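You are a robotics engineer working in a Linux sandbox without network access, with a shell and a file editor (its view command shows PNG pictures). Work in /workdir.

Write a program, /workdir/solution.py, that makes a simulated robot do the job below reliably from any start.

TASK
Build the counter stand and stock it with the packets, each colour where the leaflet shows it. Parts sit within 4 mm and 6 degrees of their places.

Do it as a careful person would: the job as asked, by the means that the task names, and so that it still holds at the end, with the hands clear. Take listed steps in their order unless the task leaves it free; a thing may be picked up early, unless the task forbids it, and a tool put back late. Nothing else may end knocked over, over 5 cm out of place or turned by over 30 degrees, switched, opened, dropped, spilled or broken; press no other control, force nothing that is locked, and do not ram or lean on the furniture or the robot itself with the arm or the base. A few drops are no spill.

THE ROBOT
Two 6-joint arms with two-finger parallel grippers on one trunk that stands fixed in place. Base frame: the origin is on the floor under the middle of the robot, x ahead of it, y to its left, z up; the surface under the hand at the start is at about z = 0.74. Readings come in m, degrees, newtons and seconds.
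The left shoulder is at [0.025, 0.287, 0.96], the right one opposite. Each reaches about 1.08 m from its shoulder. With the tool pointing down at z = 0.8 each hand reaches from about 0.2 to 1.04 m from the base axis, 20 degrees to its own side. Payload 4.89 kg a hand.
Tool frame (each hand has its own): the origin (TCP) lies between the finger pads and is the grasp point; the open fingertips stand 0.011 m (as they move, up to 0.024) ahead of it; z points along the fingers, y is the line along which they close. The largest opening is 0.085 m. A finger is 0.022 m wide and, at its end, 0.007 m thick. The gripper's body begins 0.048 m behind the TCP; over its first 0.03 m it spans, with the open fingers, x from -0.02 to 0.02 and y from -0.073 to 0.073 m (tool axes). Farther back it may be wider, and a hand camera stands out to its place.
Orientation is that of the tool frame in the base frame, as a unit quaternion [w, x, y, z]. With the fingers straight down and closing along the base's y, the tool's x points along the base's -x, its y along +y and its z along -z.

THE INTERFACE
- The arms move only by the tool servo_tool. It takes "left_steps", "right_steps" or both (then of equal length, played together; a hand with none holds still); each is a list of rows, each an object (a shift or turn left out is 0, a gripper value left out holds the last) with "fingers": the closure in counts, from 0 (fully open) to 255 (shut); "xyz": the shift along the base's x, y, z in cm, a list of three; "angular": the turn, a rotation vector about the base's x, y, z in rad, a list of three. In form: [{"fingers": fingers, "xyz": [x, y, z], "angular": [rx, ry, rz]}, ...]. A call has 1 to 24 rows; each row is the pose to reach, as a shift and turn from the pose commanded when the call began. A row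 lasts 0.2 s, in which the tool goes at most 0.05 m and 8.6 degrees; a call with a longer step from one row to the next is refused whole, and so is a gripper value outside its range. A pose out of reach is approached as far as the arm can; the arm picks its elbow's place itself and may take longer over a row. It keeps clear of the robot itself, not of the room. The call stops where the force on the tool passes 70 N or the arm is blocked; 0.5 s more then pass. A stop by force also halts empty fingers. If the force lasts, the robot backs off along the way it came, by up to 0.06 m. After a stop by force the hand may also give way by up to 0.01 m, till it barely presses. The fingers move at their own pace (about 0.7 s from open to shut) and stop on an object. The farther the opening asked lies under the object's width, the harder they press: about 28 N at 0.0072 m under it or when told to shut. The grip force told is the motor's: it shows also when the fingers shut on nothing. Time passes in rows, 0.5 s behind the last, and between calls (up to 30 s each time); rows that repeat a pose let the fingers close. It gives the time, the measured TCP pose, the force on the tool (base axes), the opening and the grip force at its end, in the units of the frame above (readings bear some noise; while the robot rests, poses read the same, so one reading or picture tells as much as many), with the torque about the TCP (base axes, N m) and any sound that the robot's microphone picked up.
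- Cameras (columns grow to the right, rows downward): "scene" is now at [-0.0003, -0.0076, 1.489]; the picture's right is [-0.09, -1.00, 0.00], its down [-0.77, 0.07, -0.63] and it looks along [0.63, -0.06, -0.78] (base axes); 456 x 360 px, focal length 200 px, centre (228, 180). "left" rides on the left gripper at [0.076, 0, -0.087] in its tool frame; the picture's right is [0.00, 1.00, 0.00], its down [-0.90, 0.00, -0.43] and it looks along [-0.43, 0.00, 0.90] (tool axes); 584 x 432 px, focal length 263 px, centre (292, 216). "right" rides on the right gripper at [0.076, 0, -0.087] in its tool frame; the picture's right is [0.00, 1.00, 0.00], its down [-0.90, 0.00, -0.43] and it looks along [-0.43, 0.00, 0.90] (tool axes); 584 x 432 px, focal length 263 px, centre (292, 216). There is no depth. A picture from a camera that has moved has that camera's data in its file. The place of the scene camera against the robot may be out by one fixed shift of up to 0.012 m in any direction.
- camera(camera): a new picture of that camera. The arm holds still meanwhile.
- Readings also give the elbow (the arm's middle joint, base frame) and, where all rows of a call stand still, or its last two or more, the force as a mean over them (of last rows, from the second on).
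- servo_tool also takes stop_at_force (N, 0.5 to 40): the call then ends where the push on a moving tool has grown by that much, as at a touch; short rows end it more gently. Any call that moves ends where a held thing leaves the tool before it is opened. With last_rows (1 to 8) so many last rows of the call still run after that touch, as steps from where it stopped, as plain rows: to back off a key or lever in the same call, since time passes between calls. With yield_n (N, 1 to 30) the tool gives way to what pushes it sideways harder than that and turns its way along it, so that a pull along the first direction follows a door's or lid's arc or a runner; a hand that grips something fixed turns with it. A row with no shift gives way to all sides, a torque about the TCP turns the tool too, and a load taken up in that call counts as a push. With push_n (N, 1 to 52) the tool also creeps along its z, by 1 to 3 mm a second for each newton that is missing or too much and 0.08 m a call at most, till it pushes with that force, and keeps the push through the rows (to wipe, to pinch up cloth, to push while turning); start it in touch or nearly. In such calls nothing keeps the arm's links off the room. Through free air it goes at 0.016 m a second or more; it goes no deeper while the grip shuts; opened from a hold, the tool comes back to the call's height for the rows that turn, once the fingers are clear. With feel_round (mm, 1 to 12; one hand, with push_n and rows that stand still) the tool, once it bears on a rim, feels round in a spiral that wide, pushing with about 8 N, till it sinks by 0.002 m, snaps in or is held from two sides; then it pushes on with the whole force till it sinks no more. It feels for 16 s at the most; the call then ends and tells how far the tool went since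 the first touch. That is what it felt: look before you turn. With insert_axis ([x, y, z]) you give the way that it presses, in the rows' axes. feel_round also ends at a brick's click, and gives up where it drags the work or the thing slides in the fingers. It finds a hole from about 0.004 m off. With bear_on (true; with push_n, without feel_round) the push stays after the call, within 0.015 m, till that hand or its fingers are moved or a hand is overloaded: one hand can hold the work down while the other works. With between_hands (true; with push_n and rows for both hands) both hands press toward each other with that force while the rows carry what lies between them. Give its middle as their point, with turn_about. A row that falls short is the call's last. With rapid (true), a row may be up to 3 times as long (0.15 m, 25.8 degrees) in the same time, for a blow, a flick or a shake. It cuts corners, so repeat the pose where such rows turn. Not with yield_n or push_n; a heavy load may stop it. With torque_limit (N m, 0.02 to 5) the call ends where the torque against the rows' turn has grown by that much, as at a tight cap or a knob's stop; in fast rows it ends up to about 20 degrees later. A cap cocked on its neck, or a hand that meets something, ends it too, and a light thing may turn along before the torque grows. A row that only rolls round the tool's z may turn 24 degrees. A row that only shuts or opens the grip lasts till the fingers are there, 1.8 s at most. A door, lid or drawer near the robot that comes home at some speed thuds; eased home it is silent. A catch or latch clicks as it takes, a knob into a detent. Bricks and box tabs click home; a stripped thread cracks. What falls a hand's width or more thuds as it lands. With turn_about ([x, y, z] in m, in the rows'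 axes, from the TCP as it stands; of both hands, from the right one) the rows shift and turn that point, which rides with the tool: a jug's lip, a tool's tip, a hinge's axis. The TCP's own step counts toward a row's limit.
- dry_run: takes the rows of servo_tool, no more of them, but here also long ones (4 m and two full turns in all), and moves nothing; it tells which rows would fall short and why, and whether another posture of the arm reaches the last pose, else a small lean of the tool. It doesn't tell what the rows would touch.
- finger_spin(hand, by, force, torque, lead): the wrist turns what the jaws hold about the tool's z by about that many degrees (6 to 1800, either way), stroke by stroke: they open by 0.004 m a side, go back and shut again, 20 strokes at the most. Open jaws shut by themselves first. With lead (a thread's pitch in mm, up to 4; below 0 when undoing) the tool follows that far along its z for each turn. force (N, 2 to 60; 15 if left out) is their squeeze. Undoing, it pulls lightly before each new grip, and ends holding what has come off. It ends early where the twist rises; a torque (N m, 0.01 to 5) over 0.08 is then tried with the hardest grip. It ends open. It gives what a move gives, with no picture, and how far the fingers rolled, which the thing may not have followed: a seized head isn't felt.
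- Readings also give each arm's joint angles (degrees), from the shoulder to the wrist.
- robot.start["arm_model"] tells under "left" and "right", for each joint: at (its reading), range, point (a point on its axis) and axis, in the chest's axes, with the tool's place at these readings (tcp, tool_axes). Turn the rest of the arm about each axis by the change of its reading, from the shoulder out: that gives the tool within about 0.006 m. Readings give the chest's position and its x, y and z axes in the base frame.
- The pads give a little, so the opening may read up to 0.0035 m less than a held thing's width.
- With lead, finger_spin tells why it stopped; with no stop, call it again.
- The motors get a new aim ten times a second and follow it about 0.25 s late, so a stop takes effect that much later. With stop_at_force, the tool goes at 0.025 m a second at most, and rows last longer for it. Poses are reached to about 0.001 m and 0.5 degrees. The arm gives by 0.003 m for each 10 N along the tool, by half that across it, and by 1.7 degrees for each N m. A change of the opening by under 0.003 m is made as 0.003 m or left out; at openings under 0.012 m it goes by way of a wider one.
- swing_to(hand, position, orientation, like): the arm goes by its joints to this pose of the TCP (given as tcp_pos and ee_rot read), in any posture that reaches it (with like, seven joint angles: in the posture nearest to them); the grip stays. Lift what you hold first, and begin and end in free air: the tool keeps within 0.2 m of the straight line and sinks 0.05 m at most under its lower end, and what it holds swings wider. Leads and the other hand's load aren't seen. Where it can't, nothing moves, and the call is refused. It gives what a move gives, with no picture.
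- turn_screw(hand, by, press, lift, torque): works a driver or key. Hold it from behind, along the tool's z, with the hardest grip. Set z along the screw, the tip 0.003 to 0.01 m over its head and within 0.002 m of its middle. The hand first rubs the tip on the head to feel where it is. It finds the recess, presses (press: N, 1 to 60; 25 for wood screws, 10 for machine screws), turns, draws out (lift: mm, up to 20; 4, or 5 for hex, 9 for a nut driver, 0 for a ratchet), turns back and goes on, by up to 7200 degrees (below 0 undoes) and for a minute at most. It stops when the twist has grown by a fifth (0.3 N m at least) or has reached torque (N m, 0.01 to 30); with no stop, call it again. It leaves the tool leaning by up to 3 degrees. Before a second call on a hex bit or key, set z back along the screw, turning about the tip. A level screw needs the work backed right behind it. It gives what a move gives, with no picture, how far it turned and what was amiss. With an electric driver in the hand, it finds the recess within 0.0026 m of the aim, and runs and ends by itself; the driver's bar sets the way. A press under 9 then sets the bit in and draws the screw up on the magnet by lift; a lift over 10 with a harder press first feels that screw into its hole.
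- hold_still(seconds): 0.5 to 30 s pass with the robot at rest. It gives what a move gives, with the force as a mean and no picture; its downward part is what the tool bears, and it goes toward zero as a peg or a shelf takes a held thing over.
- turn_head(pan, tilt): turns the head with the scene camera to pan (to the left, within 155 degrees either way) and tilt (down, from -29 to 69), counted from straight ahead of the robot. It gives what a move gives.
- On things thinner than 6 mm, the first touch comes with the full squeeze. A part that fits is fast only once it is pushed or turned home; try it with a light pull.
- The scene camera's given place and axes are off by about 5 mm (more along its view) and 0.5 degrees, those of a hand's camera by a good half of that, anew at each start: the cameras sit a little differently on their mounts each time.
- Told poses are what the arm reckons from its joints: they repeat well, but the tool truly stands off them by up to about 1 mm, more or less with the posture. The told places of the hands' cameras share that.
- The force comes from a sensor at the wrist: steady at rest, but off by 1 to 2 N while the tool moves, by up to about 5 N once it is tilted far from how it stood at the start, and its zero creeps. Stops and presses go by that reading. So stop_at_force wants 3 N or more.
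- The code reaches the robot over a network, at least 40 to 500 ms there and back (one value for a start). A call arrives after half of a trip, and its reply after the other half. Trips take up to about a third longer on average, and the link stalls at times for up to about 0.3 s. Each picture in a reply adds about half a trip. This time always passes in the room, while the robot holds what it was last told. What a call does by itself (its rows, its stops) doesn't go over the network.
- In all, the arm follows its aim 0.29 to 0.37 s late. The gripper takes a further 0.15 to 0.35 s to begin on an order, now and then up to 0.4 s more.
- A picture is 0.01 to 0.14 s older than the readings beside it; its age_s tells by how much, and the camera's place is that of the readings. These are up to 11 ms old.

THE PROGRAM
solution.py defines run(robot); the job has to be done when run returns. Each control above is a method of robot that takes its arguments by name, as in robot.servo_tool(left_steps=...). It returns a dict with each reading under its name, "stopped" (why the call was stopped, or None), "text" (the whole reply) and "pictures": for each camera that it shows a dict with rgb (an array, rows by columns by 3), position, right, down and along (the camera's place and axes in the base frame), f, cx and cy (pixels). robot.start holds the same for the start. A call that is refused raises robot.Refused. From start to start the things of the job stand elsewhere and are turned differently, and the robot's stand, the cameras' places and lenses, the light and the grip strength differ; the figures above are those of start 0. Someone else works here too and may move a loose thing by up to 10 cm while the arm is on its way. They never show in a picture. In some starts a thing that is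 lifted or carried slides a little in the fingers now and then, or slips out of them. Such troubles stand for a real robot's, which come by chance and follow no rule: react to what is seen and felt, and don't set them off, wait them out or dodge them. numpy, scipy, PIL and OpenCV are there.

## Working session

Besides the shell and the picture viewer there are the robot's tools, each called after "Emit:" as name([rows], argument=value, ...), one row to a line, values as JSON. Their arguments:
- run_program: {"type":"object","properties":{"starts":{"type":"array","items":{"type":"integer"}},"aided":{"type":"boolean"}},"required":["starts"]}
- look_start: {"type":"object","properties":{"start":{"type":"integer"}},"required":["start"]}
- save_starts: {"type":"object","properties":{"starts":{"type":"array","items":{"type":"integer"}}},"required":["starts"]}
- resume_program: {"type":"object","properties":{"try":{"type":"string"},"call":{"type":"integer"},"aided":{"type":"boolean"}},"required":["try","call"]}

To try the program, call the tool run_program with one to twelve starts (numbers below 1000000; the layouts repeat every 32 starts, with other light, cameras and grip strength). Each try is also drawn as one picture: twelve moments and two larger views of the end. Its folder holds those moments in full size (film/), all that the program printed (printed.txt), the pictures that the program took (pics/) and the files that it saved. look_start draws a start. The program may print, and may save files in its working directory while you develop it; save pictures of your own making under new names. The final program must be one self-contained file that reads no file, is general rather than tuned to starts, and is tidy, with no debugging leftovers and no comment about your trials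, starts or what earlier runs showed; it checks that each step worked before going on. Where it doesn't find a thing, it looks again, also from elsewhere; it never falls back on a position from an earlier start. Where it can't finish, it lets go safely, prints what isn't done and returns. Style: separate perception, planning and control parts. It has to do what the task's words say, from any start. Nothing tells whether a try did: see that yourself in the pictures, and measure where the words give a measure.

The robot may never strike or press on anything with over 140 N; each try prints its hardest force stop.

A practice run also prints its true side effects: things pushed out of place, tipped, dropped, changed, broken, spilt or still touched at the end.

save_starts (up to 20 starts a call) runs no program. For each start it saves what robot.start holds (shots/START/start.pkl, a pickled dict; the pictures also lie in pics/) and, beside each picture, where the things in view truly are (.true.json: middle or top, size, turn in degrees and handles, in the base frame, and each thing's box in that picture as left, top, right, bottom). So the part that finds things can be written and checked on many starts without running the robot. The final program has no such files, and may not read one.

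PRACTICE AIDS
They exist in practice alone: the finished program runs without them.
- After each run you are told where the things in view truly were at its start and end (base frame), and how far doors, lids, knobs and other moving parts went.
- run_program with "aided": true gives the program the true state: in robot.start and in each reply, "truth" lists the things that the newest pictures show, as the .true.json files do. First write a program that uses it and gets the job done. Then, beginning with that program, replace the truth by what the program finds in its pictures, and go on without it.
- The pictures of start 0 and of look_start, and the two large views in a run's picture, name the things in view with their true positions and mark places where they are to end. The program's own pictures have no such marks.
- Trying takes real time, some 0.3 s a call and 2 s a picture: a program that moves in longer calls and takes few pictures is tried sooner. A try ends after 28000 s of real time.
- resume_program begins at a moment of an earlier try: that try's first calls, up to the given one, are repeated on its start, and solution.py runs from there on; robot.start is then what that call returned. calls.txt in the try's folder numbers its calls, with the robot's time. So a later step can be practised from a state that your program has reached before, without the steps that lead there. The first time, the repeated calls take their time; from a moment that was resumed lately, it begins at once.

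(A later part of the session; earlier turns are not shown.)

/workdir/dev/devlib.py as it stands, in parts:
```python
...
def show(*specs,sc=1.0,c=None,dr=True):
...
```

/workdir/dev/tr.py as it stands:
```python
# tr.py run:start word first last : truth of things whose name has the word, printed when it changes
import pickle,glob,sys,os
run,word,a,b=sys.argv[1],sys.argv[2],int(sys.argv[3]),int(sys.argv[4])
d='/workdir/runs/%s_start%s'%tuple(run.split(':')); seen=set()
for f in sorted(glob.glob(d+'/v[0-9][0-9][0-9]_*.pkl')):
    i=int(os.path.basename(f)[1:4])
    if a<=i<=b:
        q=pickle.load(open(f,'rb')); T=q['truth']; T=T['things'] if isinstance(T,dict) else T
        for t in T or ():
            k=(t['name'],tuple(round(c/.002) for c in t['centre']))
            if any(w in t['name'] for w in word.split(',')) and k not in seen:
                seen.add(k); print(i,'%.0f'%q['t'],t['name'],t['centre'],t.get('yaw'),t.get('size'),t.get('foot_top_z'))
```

```bash
cd /workdir/runs; for s in 96 75; do awk '/DROP .*packet/{n++} n>=1' 021_start$s/log.txt | grep "DROP\|find \|PRINT\|wide.*packet  (\|STAND " | cut -c1-200 | grep -v STAND | head -24; echo; done
```

```text
 968.8 #497 DROP white packet
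 974.7 #497 PRINT white packet at the middle left: the white packet slipped out of the right hand
 998.1 #507    find white packet [178, 179, 180, 181] ['(637.2 -226.4 814.0 yaw 0.0 lean 0.0)', '(631.2 -192.4 820.0 yaw 0.0 lean 0.0)', '(649.2 -322.4 748.0 yaw 0.0 lean 0.0)', '(691.2 -208.4 820.0 y
1032.4 #521    find white packet [186, 187] ['(682.2 -271.4 820.0 yaw 0.0 lean 0.0)', '(630.2 -271.4 814.0 yaw 0.0 lean 0.0)']
1032.4 #521    wide [186, 187] 0.2s white packet  (681.5 -272.9 819.2 yaw -0.0 lean 0.0) by [-0.71 -1.5  -0.76  0.    0.   -0.  ] seen 206 m 0.21
1035.1 #523 PRINT white packet at the middle left: the white packet is not where it was
1054.0 #533    find white packet [189, 190, 191, 192] ['(646.1 -257.6 826.0 yaw 0.0 lean 0.0)', '(636.1 -223.6 826.0 yaw 0.0 lean 0.0)', '(650.1 -325.6 742.0 yaw 0.0 lean 0.0)', '(688.1 -223.6 832.0 y
1088.6 #547    find white packet [197, 198] ['(691.1 -212.6 826.0 yaw 0.0 lean 0.0)', '(629.1 -224.6 823.0 yaw 0.0 lean 0.0)', '(601.1 -302.6 832.0 yaw 0.0 lean 0.0)', '(647.1 -302.6 832.0 yaw 0.0 lea
1088.6 #547    wide [197, 198] 0.3s white packet  (689.9 -211.8 826.9 yaw -0.0 lean 0.0) by [-1.18  0.81  0.93 -0.   -0.   -0.  ] seen 208 m 0.37
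1095.5 #549 PRINT white packet at the middle left: the white packet is not where it was
1113.0 #559    find white packet [200, 201, 202, 203] ['(635.9 -244.2 826.0 yaw 0.0 lean 0.0)', '(649.9 -324.2 748.0 yaw 0.0 lean 0.0)', '(619.9 -286.2 856.0 yaw 0.0 lean 0.0)', '(633.9 -48.2 856.0 ya
1148.4 #573    find green packet [208, 209] ['(730.0 -500.0 746.7 yaw 0.0 lean 0.0)']
1148.4 #573    wide [208, 209] 0.0s green packet  (729.9 -499.3 745.1 yaw -0.0 lean 0.0) by [-0.08  0.73 -1.57  0.    0.   -0.  ] seen 104 m 1.00
1189.8 #596    find white packet [216, 217] ['(626.9 -199.2 826.0 yaw 0.0 lean 0.0)', '(680.9 -211.2 832.0 yaw 0.0 lean 0.0)', '(604.9 -285.2 832.0 yaw 0.0 lean 0.0)', '(680.9 -281.2 826.0 yaw 0.0 lea
1189.8 #596    wide [216, 217] 0.2s white packet  (618.2 -194.3 825.9 yaw -0.0 lean 0.0) by [-8.68  4.96 -0.08  0.    0.   -0.  ] seen 208 m 0.49
1200.5 #600 PRINT white packet at the middle left: the white packet is not where it was
1227.9 #612    find white packet [219, 220, 221, 222] ['(631.5 -240.1 820.0 yaw 0.0 lean 0.0)', '(699.5 -98.1 856.0 yaw 0.0 lean 0.0)', '(649.5 -324.1 748.0 yaw 0.0 lean 0.0)', '(769.5 -4.1 772.0 yaw 
1262.9 #626    find white packet [227, 228] ['(676.5 -285.1 814.0 yaw 0.0 lean 0.0)', '(612.5 -285.1 826.0 yaw 0.0 lean 0.0)']
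1262.9 #626    wide [227, 228] 0.3s white packet  (677.8 -285.3 816.3 yaw -0.0 lean 0.0) by [ 1.31 -0.21  2.3  -0.    0.   -0.  ] seen 208 m 0.23
1265.5 #628 PRINT white packet at the middle left: the white packet is not where it was
1284.8 #638    find white packet [230, 231, 232, 233] ['(644.6 -259.6 826.0 yaw 0.0 lean 0.0)', '(650.6 -325.6 742.0 yaw 0.0 lean 0.0)', '(690.6 -217.6 826.0 yaw 0.0 lean 0.0)', '(726.6 -229.6 832.0 y
1319.7 #652    find white packet [238, 239] ['(689.6 -214.6 832.0 yaw 0.0 lean 0.0)', '(613.6 -304.6 820.0 yaw 0.0 lean 0.0)', '(645.6 -304.6 832.0 yaw 0.0 lean 0.0)', '(689.6 -288.6 820.0 yaw 0.0 lea
1319.7 #652    wide [238, 239] 0.2s white packet  (689.0 -213.5 830.5 yaw -0.0 lean 0.0) by [-0.58  1.03 -1.54 -0.   -0.   -0.  ] seen 206 m 0.45
1329.1 #654 PRINT white packet at the middle left: the white packet is not where it was

 615.7 #327 DROP green packet
 619.2 #327 PRINT green packet at the back right: the green packet slipped out of the right hand
 640.6 #337    find green packet [113, 114, 115, 116] ['(725.4 -588.5 748.0 yaw 0.0 lean 0.0)', '(709.4 -386.5 850.0 yaw 0.0 lean 0.0)']
 676.5 #352    find green packet [121, 122] ['(726.4 -589.5 745.0 yaw 0.0 lean 0.0)']
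 676.5 #352    wide [121, 122] 0.0s green packet  (726.6 -589.0 745.0 yaw 0.0 lean 0.0) by [0.18 0.43 0.01 0.   0.   0.  ] seen 104 m 1.00
 724.2 #383    find green packet [133, 134] ['(730.0 -429.0 746.7 yaw 0.0 lean 0.0)']
 724.2 #383    wide [133, 134] 0.0s green packet  (729.4 -429.0 745.2 yaw -0.0 lean 0.0) by [-0.59 -0.04 -1.53  0.   -0.   -0.  ] seen 104 m 1.00
 763.5 #406    find pink packet [141, 142] ['(550.0 -417.0 746.7 yaw 0.0 lean 0.0)']
 763.5 #406    wide [141, 142] 0.0s pink packet  (550.3 -417.4 745.6 yaw 0.0 lean 0.0) by [ 0.27 -0.4  -1.12  0.    0.    0.  ] seen 104 m 1.00
 781.3 #417    find pink packet [144, 145] ['(563.3 -416.4 746.7 yaw 0.0 lean 0.0)']
 781.3 #417    wide [144, 145] 0.0s pink packet  (563.5 -417.4 745.7 yaw 0.0 lean 0.0) by [ 0.22 -1.03 -0.95 -0.   -0.    0.  ] seen 104 m 1.00
 819.3 #439    find white packet [152, 153] ['(648.0 -513.0 746.7 yaw 0.0 lean 0.0)']
 819.3 #439    wide [152, 153] 0.0s white packet  (647.4 -513.9 745.7 yaw 0.0 lean 0.0) by [-0.62 -0.9  -0.97  0.    0.    0.  ] seen 208 m 0.77
 852.5 #461    find pink packet [160, 161] ['(556.0 -603.0 746.7 yaw 0.0 lean 0.0)']
 852.5 #461    wide [160, 161] 0.0s pink packet  (555.9 -603.2 745.6 yaw 0.0 lean 0.0) by [-0.11 -0.16 -1.14  0.    0.    0.  ] seen 104 m 1.00
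 893.2 #484    find white packet [168, 169] ['(648.0 -597.0 746.7 yaw 0.0 lean 0.0)']
 893.2 #484    wide [168, 169] 0.0s white packet  (647.6 -599.0 745.7 yaw 0.0 lean 0.0) by [-0.43 -2.05 -0.97  0.   -0.    0.  ] seen 208 m 0.81
 902.8 #493 DROP white packet
 907.0 #493 PRINT white packet at the middle left: the white packet slipped out of the right hand
 927.8 #503    find white packet [172, 173, 174, 175] ['(689.9 -237.6 850.0 yaw 0.0 lean 0.0)', '(635.9 -339.6 832.0 yaw 0.0 lean 0.0)', '(647.9 -581.6 748.0 yaw 0.0 lean 0.0)', '(627.9 -179.6 796.0 y
 960.6 #518    find white packet [180, 181] ['(644.9 -272.6 844.0 yaw 0.0 lean 0.0)', '(692.9 -250.6 856.0 yaw 0.0 lean 0.0)']
 960.6 #518    wide [180, 181] 0.2s white packet  (646.0 -272.8 842.5 yaw -0.0 lean 0.0) by [ 1.06 -0.22 -1.52  0.    0.   -0.  ] seen 208 m 0.40
 963.0 #520 PRINT white packet at the middle left: the white packet is not where it was
 982.4 #530    find white packet [183, 184, 185, 186] ['(633.4 -306.2 826.0 yaw 0.0 lean 0.0)', '(647.4 -568.2 748.0 yaw 0.0 lean 0.0)', '(765.4 -108.2 742.0 yaw 0.0 lean 0.0)', '(691.4 -308.2 820.0 y
```

```bash
cd /workdir/runs; for s in 82 85; do awk '/DROP .*packet/{n++} n>=1' 021_start$s/log.txt | grep "DROP\|find \|PRINT\|wide.*packet  (\|STAND " | sed 's/ yaw -\?0.0 lean 0.0//g' | cut -c1-170 | grep -v STAND | head -11; echo; done; cd ../dev; python3 tr.py 021:82 packet 100 135 | tail -4;  python3 tr.py 021:85 packet 120 160 | tail -4
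```

```text
 666.7 #361 DROP pink packet
 670.8 #361 PRINT pink packet at the front right: the pink packet slipped out of the right hand
 687.6 #371    find pink packet [124, 125, 126, 127] ['(577.1 -315.6 748.0)']
 719.2 #385    find pink packet [132, 133] ['(576.1 -314.6 745.0)']
 719.2 #385    wide [132, 133] 0.2s pink packet  (576.1 -317.1 744.1) by [-0.05 -2.51 -0.87  0.   -0.    0.  ] seen 104 m 0.41
 724.0 #387 PRINT pink packet at the front right: the pink packet is not where it was
 739.5 #397    find pink packet [135, 136, 137, 138] ['(576.9 -315.0 748.0)']
 771.2 #412    find pink packet [143, 144] ['(575.9 -316.0 748.0)']
 771.2 #412    wide [143, 144] 0.2s pink packet  (575.9 -317.4 746.4) by [ 0.02 -1.38 -1.58 -0.   -0.    0.  ] seen 104 m 0.40
 775.7 #414 PRINT pink packet at the front right: the pink packet is not where it was
 791.2 #424    find pink packet [146, 147, 148, 149] ['(576.7 -315.3 742.0)']

 836.0 #415 DROP green packet
 841.2 #415 PRINT green packet at the back right: the green packet slipped out of the right hand
 857.5 #425    find green packet [151, 152, 153, 154] ['(748.8 -459.1 790.0)', '(738.8 -291.1 826.0)', '(670.8 -239.1 826.0)', '(702.8 -277.1 790.0)']
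 893.3 #439    find green packet [159, 160] ['(753.8 -492.1 784.0)']
 893.3 #439    wide [159, 160] 0.2s green packet  (750.7 -489.2 786.3) by [-3.13  2.91  2.27 -0.    0.    0.  ] seen 104 m 0.33
 896.0 #441 PRINT green packet at the back right: the green packet is not where it was
 915.7 #451    find green packet [162, 163, 164, 165] ['(729.5 -320.0 838.0)']
 949.4 #465    find green packet [170, 171] []
 949.4 #465 PRINT green packet at the back right: the green packet is not where it was
 968.7 #475    find green packet [172, 173, 174, 175] ['(726.5 -269.0 826.0)']
1002.6 #489    find green packet [180, 181] ['(729.5 -314.0 823.0)']

100 560 shop packet [0.647, -0.379, 0.753] -90.0 [0.058, 0.06, 0.017] [0.744, 0.761]
123 662 shop packet [0.566, -0.55, 0.792] -94.0 [0.058, 0.06, 0.017] [0.783, 0.802]
124 677 shop packet [0.576, -0.321, 0.757] -90.0 [0.058, 0.06, 0.017] [0.732, 0.782]
124 677 shop packet [0.552, -0.376, 0.753] -151.0 [0.058, 0.06, 0.017] [0.743, 0.764]
142 795 shop packet [0.647, -0.33, 0.792] -90.0 [0.058, 0.06, 0.017] [0.783, 0.801]
143 804 shop packet [0.64, -0.184, 0.829] -90.0 [0.058, 0.06, 0.017] [0.821, 0.838]
145 814 shop packet [0.64, -0.184, 0.802] -90.0 [0.058, 0.06, 0.017] [0.793, 0.81]
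151 848 shop packet [0.744, -0.323, 0.753] -45.0 [0.058, 0.06, 0.017] [0.744, 0.761]
```

```bash
cd /workdir/dev; python3 -c "
exec(open('/workdir/dev/devlib.py').read())
show(('021:82',[132,133]),('021:85',[152,154]),sc=1.1,dr=False)"
```

```text
(no output)
```

View /workdir/dev/a.png

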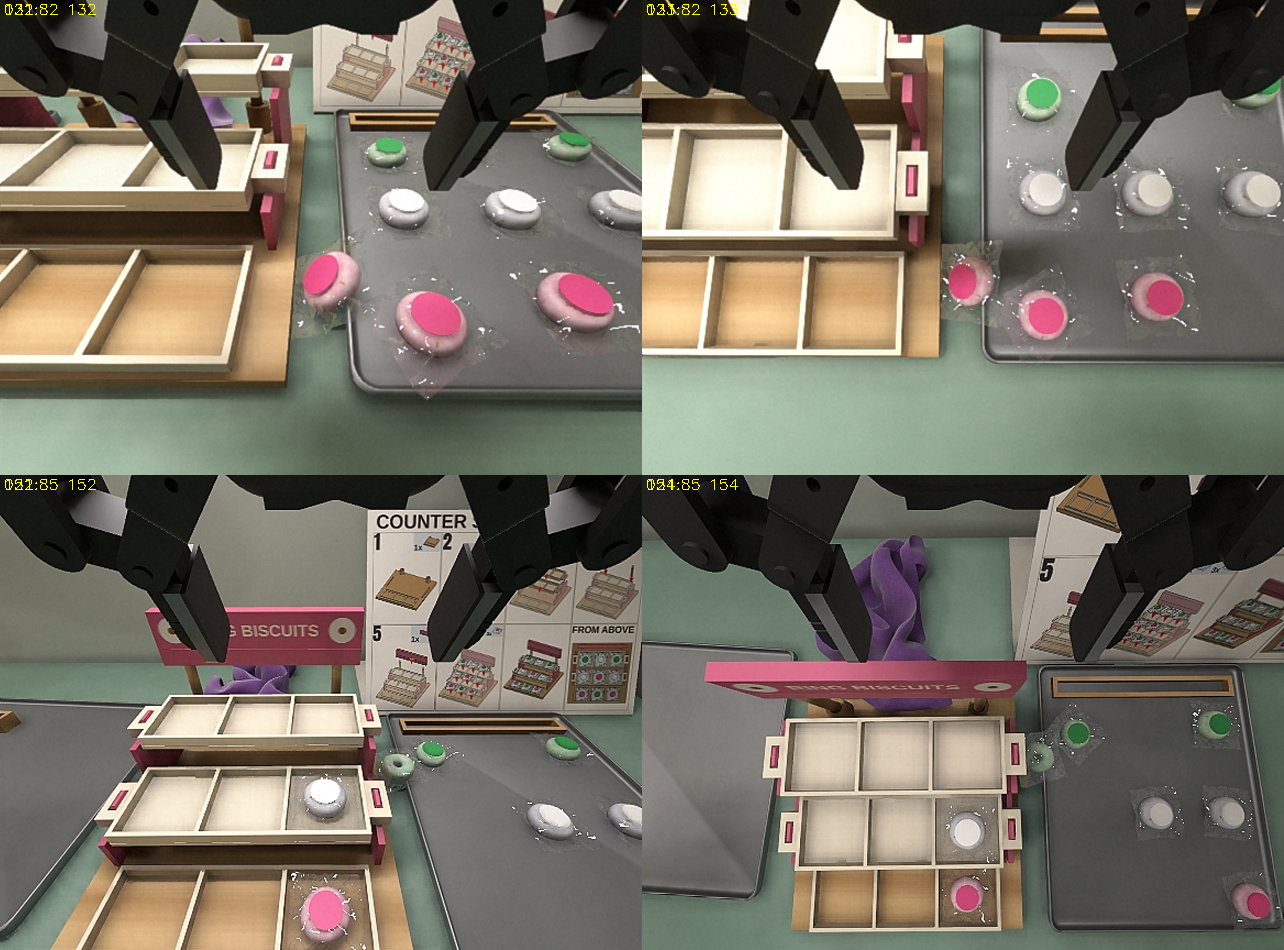

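```bash
cd /workdir/dev; wc -l p*.py dbg.py e_drop.py; cat p1_geometry.py p2_shapes.py
```

```text
    93 p1_geometry.py
   280 p2_shapes.py
   352 p3_fit.py
   160 p4_find.py
   111 p4_packets.py
    81 p5_kin.py
   228 p6_plan.py
   104 p7_hand.py
   178 p8_crew.py
   142 p9_a_survey.py
   441 p9_b_handle.py
    91 dbg.py
    27 e_drop.py
  2288 total
"""Builds the counter stand and stocks it with the packets as the leaflet shows."""
from collections import Counter
from contextlib import suppress
from dataclasses import dataclass
from functools import cache
from itertools import islice, product

import cv2
import numpy as np
from scipy.ndimage import map_coordinates, maximum_filter
from scipy.spatial.distance import cdist
from scipy.spatial.transform import Rotation

# =====================================================================================
# Geometry. Poses are 4 x 4 matrices, lengths are in m and angles in degrees.
# =====================================================================================

MM = 0.001
UP = np.array([0.0, 0.0, 1.0])
TABLE = 0.74


def shift(x=0.0, y=0.0, z=0.0):
    pose = np.eye(4)
    pose[:3, 3] = x, y, z
    return pose


def turn(axis, degrees):
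    pose = np.eye(4)
    pose[:3, :3] = Rotation.from_euler(axis, degrees, degrees=True).as_matrix()
    return pose


def twist(vectors):
    """The pose of a shift and a rotation vector, six numbers in all; or a row of such poses."""
    poses = np.tile(np.eye(4), (*vectors.shape[:-1], 1, 1))
    poses[..., :3, 3] = vectors[..., :3]
    poses[..., :3, :3] = Rotation.from_rotvec(vectors[..., 3:]).as_matrix()
    return poses


def untwist(pose):
    return np.r_[pose[:3, 3], Rotation.from_matrix(pose[:3, :3]).as_rotvec()]


def inverse(pose):
    result = np.eye(4)
    result[:3, :3] = pose[:3, :3].T
    result[:3, 3] = -pose[:3, :3].T @ pose[:3, 3]
    return result


def apply(pose, points):
    return np.asarray(points) @ pose[:3, :3].T + pose[:3, 3]


def upright(x, y, z, yaw=0.0):
    return shift(x, y, z) @ turn("z", yaw)


def moved(pose, x=0.0, y=0.0, z=0.0):
    """The pose shifted along the base's axes."""
    return shift(x, y, z) @ pose


def yaw_of(pose):
    return float(np.degrees(np.arctan2(pose[1, 0] - pose[0, 1], pose[0, 0] + pose[1, 1])))


def lean_of(pose):
    return float(np.degrees(np.arccos(np.clip(pose[2, 2], -1, 1))))


def wrap(degrees, period=360.0):
    return (degrees + period / 2) % period - period / 2


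def gap(a, b):
    """How far two poses are apart: (distance, angle)."""
    between = untwist(inverse(a) @ b)
    return float(np.linalg.norm(between[:3])), float(np.degrees(np.linalg.norm(between[3:])))


def unit(vectors):
    return vectors / np.maximum(np.linalg.norm(vectors, axis=-1, keepdims=True), 1e-12)


def dot(first, second):
    return (first * second).sum(-1)


DOWN = turn("y", 180)


# =====================================================================================
# The parts. Each frame has z up and, in the finished stand, x pointing to the back.
# =====================================================================================

def hues(colours):
    """ln(red / green) and ln(green / blue)."""
    r, g, b = np.moveaxis(np.log(np.maximum(colours, 0) + 6), -1, 0)
    return r - g, g - b


@dataclass(frozen=True)
class Tint:
    """A kind of colour: the ranges of both hues, its darkest level, and the level from which it bleaches."""
    red: tuple
    yellow: tuple
    darkest: float = 30
    bleached: float = 999

    def __call__(self, colours):
        """How well each colour fits, from 0 to 1."""
        share = np.clip((colours.max(-1) - self.darkest) / 15, 0, 1)
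        for value, (low, high) in zip(hues(colours), (self.red, self.yellow)):
            share = share * np.clip(0.5 + np.minimum(value - low, high - value) / 0.05, 0, 1)
        return np.maximum(share, np.clip((colours.min(-1) - self.bleached) / 10, 0, 1))


WOOD = Tint((-0.02, 0.45), (0.25, 0.9))
CREAM = Tint((0.0, 0.15), (0.085, 0.24), darkest=70, bleached=222)
CRIMSON = Tint((0.36, 1.3), (-0.36, 0.1))
PINK = Tint((0.42, 1.4), (-0.65, -0.17))
GREEN = Tint((-1.3, -0.3), (0.22, 0.9))
WHITE = Tint((-0.06, 0.09), (-0.05, 0.15), darkest=70, bleached=222)
TABLE_GREEN = Tint((-0.25, -0.1), (0.08, 0.24))
TABLE_HUES = np.array([-0.147, 0.145])

WOOD_LIGHT = np.array([1.0, 0.0, -0.5])
CREAM_LIGHT = np.array([0.15, 0.3, 0.55])


def block(x0, x1, y0, y1, z0, z1):
    """A box given in mm, as its lowest and highest corner in m."""
    return np.sort(np.array([[x0, y0, z0], [x1, y1, z1]], float), axis=0) * MM


def within(points, boxes, margin=0.0):
    if not len(boxes):
        return np.zeros(len(points), bool)
    spots = points[:, None, :]
    return ((spots > boxes[:, 0] - margin) & (spots < boxes[:, 1] + margin)).all(2).any(1)


def lattice(low, high, step):
    """Points that fill a box, corners included, at most a step apart."""
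    counts = np.ceil((high - low) / step).astype(int) + 1
    return np.array(list(product(*(np.linspace(a, b, n) for a, b, n in zip(low, high, counts)))))


class Shape:
    """Boxes, holes and upright cylinders of one tint, with sample points along their edges.

    With light, the upper face at each edge is brighter, in that mix of the colour channels,
    than what lies beside it. Without, only the outline counts. Boxes of film show no edges
    and hide nothing. The shape is the same after a turn of period degrees about z.
    """

    def __init__(self, name, tint=None, solids=(), holes=(), rods=(), rings=(), film=(), light=None, period=360):
        self.name, self.tint, self.light, self.period = name, tint, light, period
        self.solids = np.array(solids).reshape(-1, 2, 3)
        self.holes = np.array(holes).reshape(-1, 2, 3)
        self.rods = np.array(rods, float).reshape(-1, 5) * MM
        self.opaque = np.concatenate([self.solids, self._rod_boxes(0.7)])
        self.blocks = np.concatenate([self.solids, self._rod_boxes(0.9), np.reshape(film, (-1, 2, 3))])
        self.bounds = np.array([self.blocks[:, 0].min(0), self.blocks[:, 1].max(0)])
        self.middle = self.bounds.mean(0)
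        if tint is not None:
            samples = self._creases() + [sample for ring in rings for sample in self._ring(*ring)]
            self.creases = np.array(samples).reshape(-1, 4, 3)
            self.skin = np.concatenate([lattice(*corners, 0.012) for corners in self.blocks])

    def _rod_boxes(self, share):
        return np.reshape([[[x - share * r, y - share * r, z0], [x + share * r, y + share * r, z1]]
                           for x, y, r, z0, z1 in self.rods], (-1, 2, 3))

    def _filled(self, points):
        return within(points, self.solids) & ~within(points, self.holes)

    def _creases(self):
        """(point, tangent, face normal, face normal) along every outer edge of the boxes."""
        axes, samples = np.eye(3), {}
        signs = list(product((-1, 1), repeat=2))
        for corners, along in product(np.concatenate([self.solids, self.holes]), range(3)):
            a, b = [k for k in (2, 1, 0) if k != along]
            low, high = corners[:, along]
            count = round(2.5 * np.sqrt((high - low) / MM))
            for i, j in product((0, 1), repeat=2):
                points = np.zeros((count, 3))
                points[:, along] = low + (high - low) * (np.arange(count) + 2) / (count + 3)
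                points[:, a], points[:, b] = corners[i, a], corners[j, b]
                filled = np.array([self._filled(points + 1e-4 * (s * axes[a] + t * axes[b]))
                                   for s, t in signs]).T
                for point, quadrants in zip(points, filled):
                    if quadrants.sum() == 1:
                        s, t = signs[quadrants.argmax()]
                        key = (along, *np.round(point / 2e-4))
                        samples[key] = point, axes[along], -s * axes[a], -t * axes[b]
        return list(samples.values())

    @staticmethod
    def _ring(x, y, z, radius, outward):
        angles = np.linspace(0, 2 * np.pi, max(12, round(4 * radius)), endpoint=False)
        rays = np.c_[np.cos(angles), np.sin(angles), np.zeros(len(angles))]
        return [((np.array([x, y, z]) + radius * ray) * MM, np.cross(UP, ray), UP, outward * ray)
                for ray in rays]

    def edges(self, eye, up):
        """Points, tangents and outward directions of the edges that face the eye."""
        points, tangents, first, second = self.creases.transpose(1, 0, 2)
        sight = unit(eye - points)
        facing = (sight * first).sum(1), (sight * second).sum(1)
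        both = (facing[0] > 0.03) & (facing[1] > 0.03)
        leads = np.where(both, first @ up > second @ up, facing[0] > facing[1])
        lit = (np.maximum(first @ up, second @ up) > 0.7) & (np.where(leads, *facing) > 0.2)
        keep = np.where(both, lit & (self.light is not None), np.maximum(*facing) > 0.12)
        groups = [(points[keep], tangents[keep], np.where(leads[:, None], second, first)[keep])]
        for x, y, radius, z0, z1 in self.rods:
            heights = np.arange(z0 + 0.002, z1 - 0.001, 0.003)
            to_eye = np.array([eye[0] - x, eye[1] - y, 0.0])
            distance = np.linalg.norm(to_eye)
            near = radius / max(distance, radius)
            for side in (-1, 1) if near < 0.35 else ():
                ray = (near * to_eye + side * np.sqrt(1 - near ** 2) * np.cross(UP, to_eye)) / distance
                line = np.array([x, y, 0.0]) + radius * ray + heights[:, None] * UP
                groups.append((line, np.tile(UP, (len(line), 1)), np.tile(ray, (len(line), 1))))
        return [np.concatenate(column) for column in zip(*groups)]

    def edge_strength(self, points, colours):
        """How strongly each row of colours, taken half a pixel apart, steps off the shape."""
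        steps = colours[:, :-2] - colours[:, 2:]
        if self.light is not None:
            return dot(steps, self.light(points).reshape(-1, 1, 3))
        share = np.pad(self.tint(colours), ((0, 0), (3, 3)), mode="edge")
        gate = share[:, :-8] * (1 if len(self.rods) else 1 - share[:, 8:])
        return 0.7 * np.linalg.norm(steps, axis=2) * cv2.dilate(gate.astype(np.float32), np.ones((1, 5)))


class Packet(Shape):
    """A ring biscuit in clear film, with a round sticker that is brighter than the rest in that mix."""

    def __init__(self, colour, tint, mix):
        self.mix = np.array(mix)
        super().__init__(f"{colour} packet", tint, rings=[(0, 0, 17, 13, 1)], light=lambda _: self.mix, period=90,
                         film=[block(-30, 30, -29, 29, 6.5, 10.5), block(-15, 15, -15, 15, 0, 17)])


class PalePacket(Packet):
    """Its sticker may look lighter or darker than the biscuit, or the same; so the biscuit's outline counts too."""

    def edges(self, eye, up):
        _, tangents, _, rays = self.creases.transpose(1, 0, 2)
        hubs = 0.0108 * rays + 0.0085 * UP
        sight = unit(eye - hubs)
        outward = unit(rays * sight[:, 2:] - UP * dot(rays, sight)[:, None]) * np.sign(eye[2])
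        outline = hubs + 0.0082 * outward, np.cross(sight, outward), outward
        return [np.concatenate(column) for column in zip(super().edges(eye, up), outline)]

    def edge_strength(self, points, colours):
        return 0.5 * np.linalg.norm(colours[:, :-2] - colours[:, 2:], axis=2)


def pocket_row(x, bottom, floor, top):
    walls = block(x - 37, x + 37, -107, 107, bottom, top)
    return walls, [block(x - 33, x + 33, y - 33, y + 33, floor, top) for y in (-70, 0, 70)]


def base_shape():
    walls, pockets = pocket_row(-94, 12, 13, 24)
    slots = [block(-27.55, 73.55, y - 3.55, y + 3.55, 0, 12.6) for y in (-117, 117)]
    return Shape("base", WOOD, [block(-135, 135, -133, 133, 0, 12.6), walls], pockets + slots,
                 rods=[(119.6, y, 12, 13, 41.5) for y in (-85, 85)],
                 rings=[(119.6, y, 41.5, r, s) for y in (-85, 85) for r, s in ((12, 1), (6.6, -1))],
                 light=lambda p: np.where((p[:, 2:] > 0.014) & (p[:, :1] < 0), CREAM_LIGHT, WOOD_LIGHT))


def shelf_shape():
    walls, pockets = pocket_row(0, 0, 5, 15)
    ears = [block(-20, 20, 107 * s, 127 * s, 0, 12) for s in (-1, 1)]
    slots = [block(-10.8, 10.8, 113.2 * s, 120.8 * s, 0, 12) for s in (-1, 1)]
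    return Shape("shelf", CREAM, [walls] + ears, pockets + slots,
                 light=lambda _: CREAM_LIGHT, period=180)


BASE, SHELF = base_shape(), shelf_shape()
SIDE = Shape("side", CRIMSON, [block(-50, 50, -3, 3, 0, 11), block(-76, 2, -3, 3, 11, 46),
                               block(2, 76, -3, 3, 11, 81), block(-49, -29, -3, 3, 46, 60),
                               block(29, 49, -3, 3, 81, 95)])
POST = Shape("post", WOOD, rods=[(0, 0, 6, 0, 115), (0, 0, 4, 115, 132)], rings=[(0, 0, 132, 3, 1)], period=0)
HEADER = Shape("header", CRIMSON, [block(-7, 7, -110, 110, 0, 60)], period=180)
PACKETS = (Packet("green", GREEN, (-1, 1, 0)), PalePacket("white", WHITE, (0.3, 0.4, 0.3)),
           Packet("pink", PINK, (0.7, -0.7, 0)))


def resting(shape, axis, *angles):
    """The shape's poses after these turns, resting on z = 0 with its middle over the origin."""
    poses = [turn(axis, angle) @ shift(*-shape.middle) for angle in angles]
    return [moved(pose, z=-apply(pose, shape.skin)[:, 2].min()) for pose in poses]


def look_alikes(shape):
    """The turns about its middle after which the shape is easily mistaken for itself."""
    turns = {BASE: [turn("z", angle) for angle in (90, 180, 270)]}
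    turns |= dict.fromkeys((SHELF, POST, HEADER), [turn("x", 180)])
    return [shift(*shape.middle) @ turned @ shift(*-shape.middle) for turned in turns.get(shape, ())]


RESTS = {shape: resting(shape, "x", 0) for shape in (SHELF, *PACKETS)} | {
    SIDE: resting(SIDE, "x", 90, -90), POST: resting(POST, "x", 90),
    HEADER: resting(HEADER, "y", 0, 90, -90) + resting(HEADER, "x", 90, -90)}


def tray_shape(x, y):
    rims = [block(s * x, s * (x - 6), -y, y, 0, 14) for s in (-1, 1)]
    rims += [block(-x, x, s * y, s * (y - 6), 0, 14) for s in (-1, 1)]
    return Shape("tray", solids=[block(-x, x, -y, y, 0, 3.5)] + rims)


TRAY_FLOOR = TABLE + 0.0037
PARTS_TRAY, PACKET_TRAY = tray_shape(154, 162), tray_shape(158, 134)
HOLDERS = {SIDE: Shape("rack", solids=[block(-57, 57, 4 * s, 10 * s, 0, 11) for s in (-1, 1)]),
           POST: Shape("holder", solids=[block(-13, 13, -13, 13, 0, 22)]),
           HEADER: Shape("holder", solids=[block(8 * s, 17 * s, -118, 118, 0, 10) for s in (-1, 1)])}
LEAFLET = Shape("leaflet", solids=[block(0, 120, -220, 220, 0, 305)])
UNKNOWN = Shape("things not yet seen", solids=[block(0, 800, 0, 1200, 0, 145), block(640, 800, 0, 600, 0, 280)])
ROOM = Shape("room", solids=[block(-30, 830, -30, 2200, -200, 0), block(790, 1000, -200, 2200, 0, 1200),
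                             block(-400, 1000, -200, 10, 0, 1200)])
TRUNK = Shape("trunk", solids=[block(-300, 180, -600, 600, 0, 820), block(-20, 140, -500, 500, 820, 1030)])


@dataclass(frozen=True, eq=False)
class Place:
    """Where a part belongs on the base, how far it is slid down into its seat, and onto which parts."""
    name: str
    shape: Shape
    pose: np.ndarray
    depth: float
    supports: tuple = ()

    def seats(self):
        """The part's poses on the base that all come to the same."""
        return [self.pose @ turn("z", angle) for angle in range(0, 360, self.shape.period or 30)]

    def seat_like(self, pose):
        return min(self.seats(), key=lambda seat: gap(seat, pose)[1])

    def holds(self, pose):
        """Whether a thing with this pose on the base is in the place."""
        offset = inverse(self.seat_like(pose)) @ pose
        if self.shape in PACKETS:
            return (np.abs(offset[:3, 3]) < (0.0055, 0.0055, 0.003)).all()
        angle = gap(offset, np.eye(4))[1] if self.shape.period else lean_of(offset)
        return np.linalg.norm(offset[:3, 3]) < 0.0035 and angle < 4


SIDES = tuple(Place(f"{name} side", SIDE, shift(0.023, y, 0.0016), 0.011)
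              for name, y in (("right", -0.117), ("left", 0.117)))
SHELVES = tuple(Place(f"{name} shelf", SHELF, shift(x, 0, z), 0.014, SIDES)
                for name, x, z in (("lower", -0.016, 0.0476), ("upper", 0.062, 0.0826)))
POSTS = tuple(Place(f"{name} post", POST, shift(0.1196, y, 0.0126), 0.029)
              for name, y in (("right", -0.085), ("left", 0.085)))
SIGN = Place("header", HEADER, shift(0.1196, 0, 0.1276), 0.018, POSTS)
ASSEMBLY = (*SIDES, *SHELVES, *POSTS, SIGN)


def pockets(rows):
    """The places of the packets, from the right, given their shapes in rows from the front and from the left."""
    levels = (("front", -0.094, 0.0126, 0.0114), ("middle", -0.016, 0.0526, 0.01), ("back", 0.062, 0.0876, 0.01))
    return [Place(f"{row[index].name} at the {level} {column}", row[index], shift(x, y, z), depth)
            for index, column, y in ((2, "right", -0.07), (1, "centre", 0), (0, "left", 0.07))
            for (level, x, z, depth), row in zip(levels, rows)]
```

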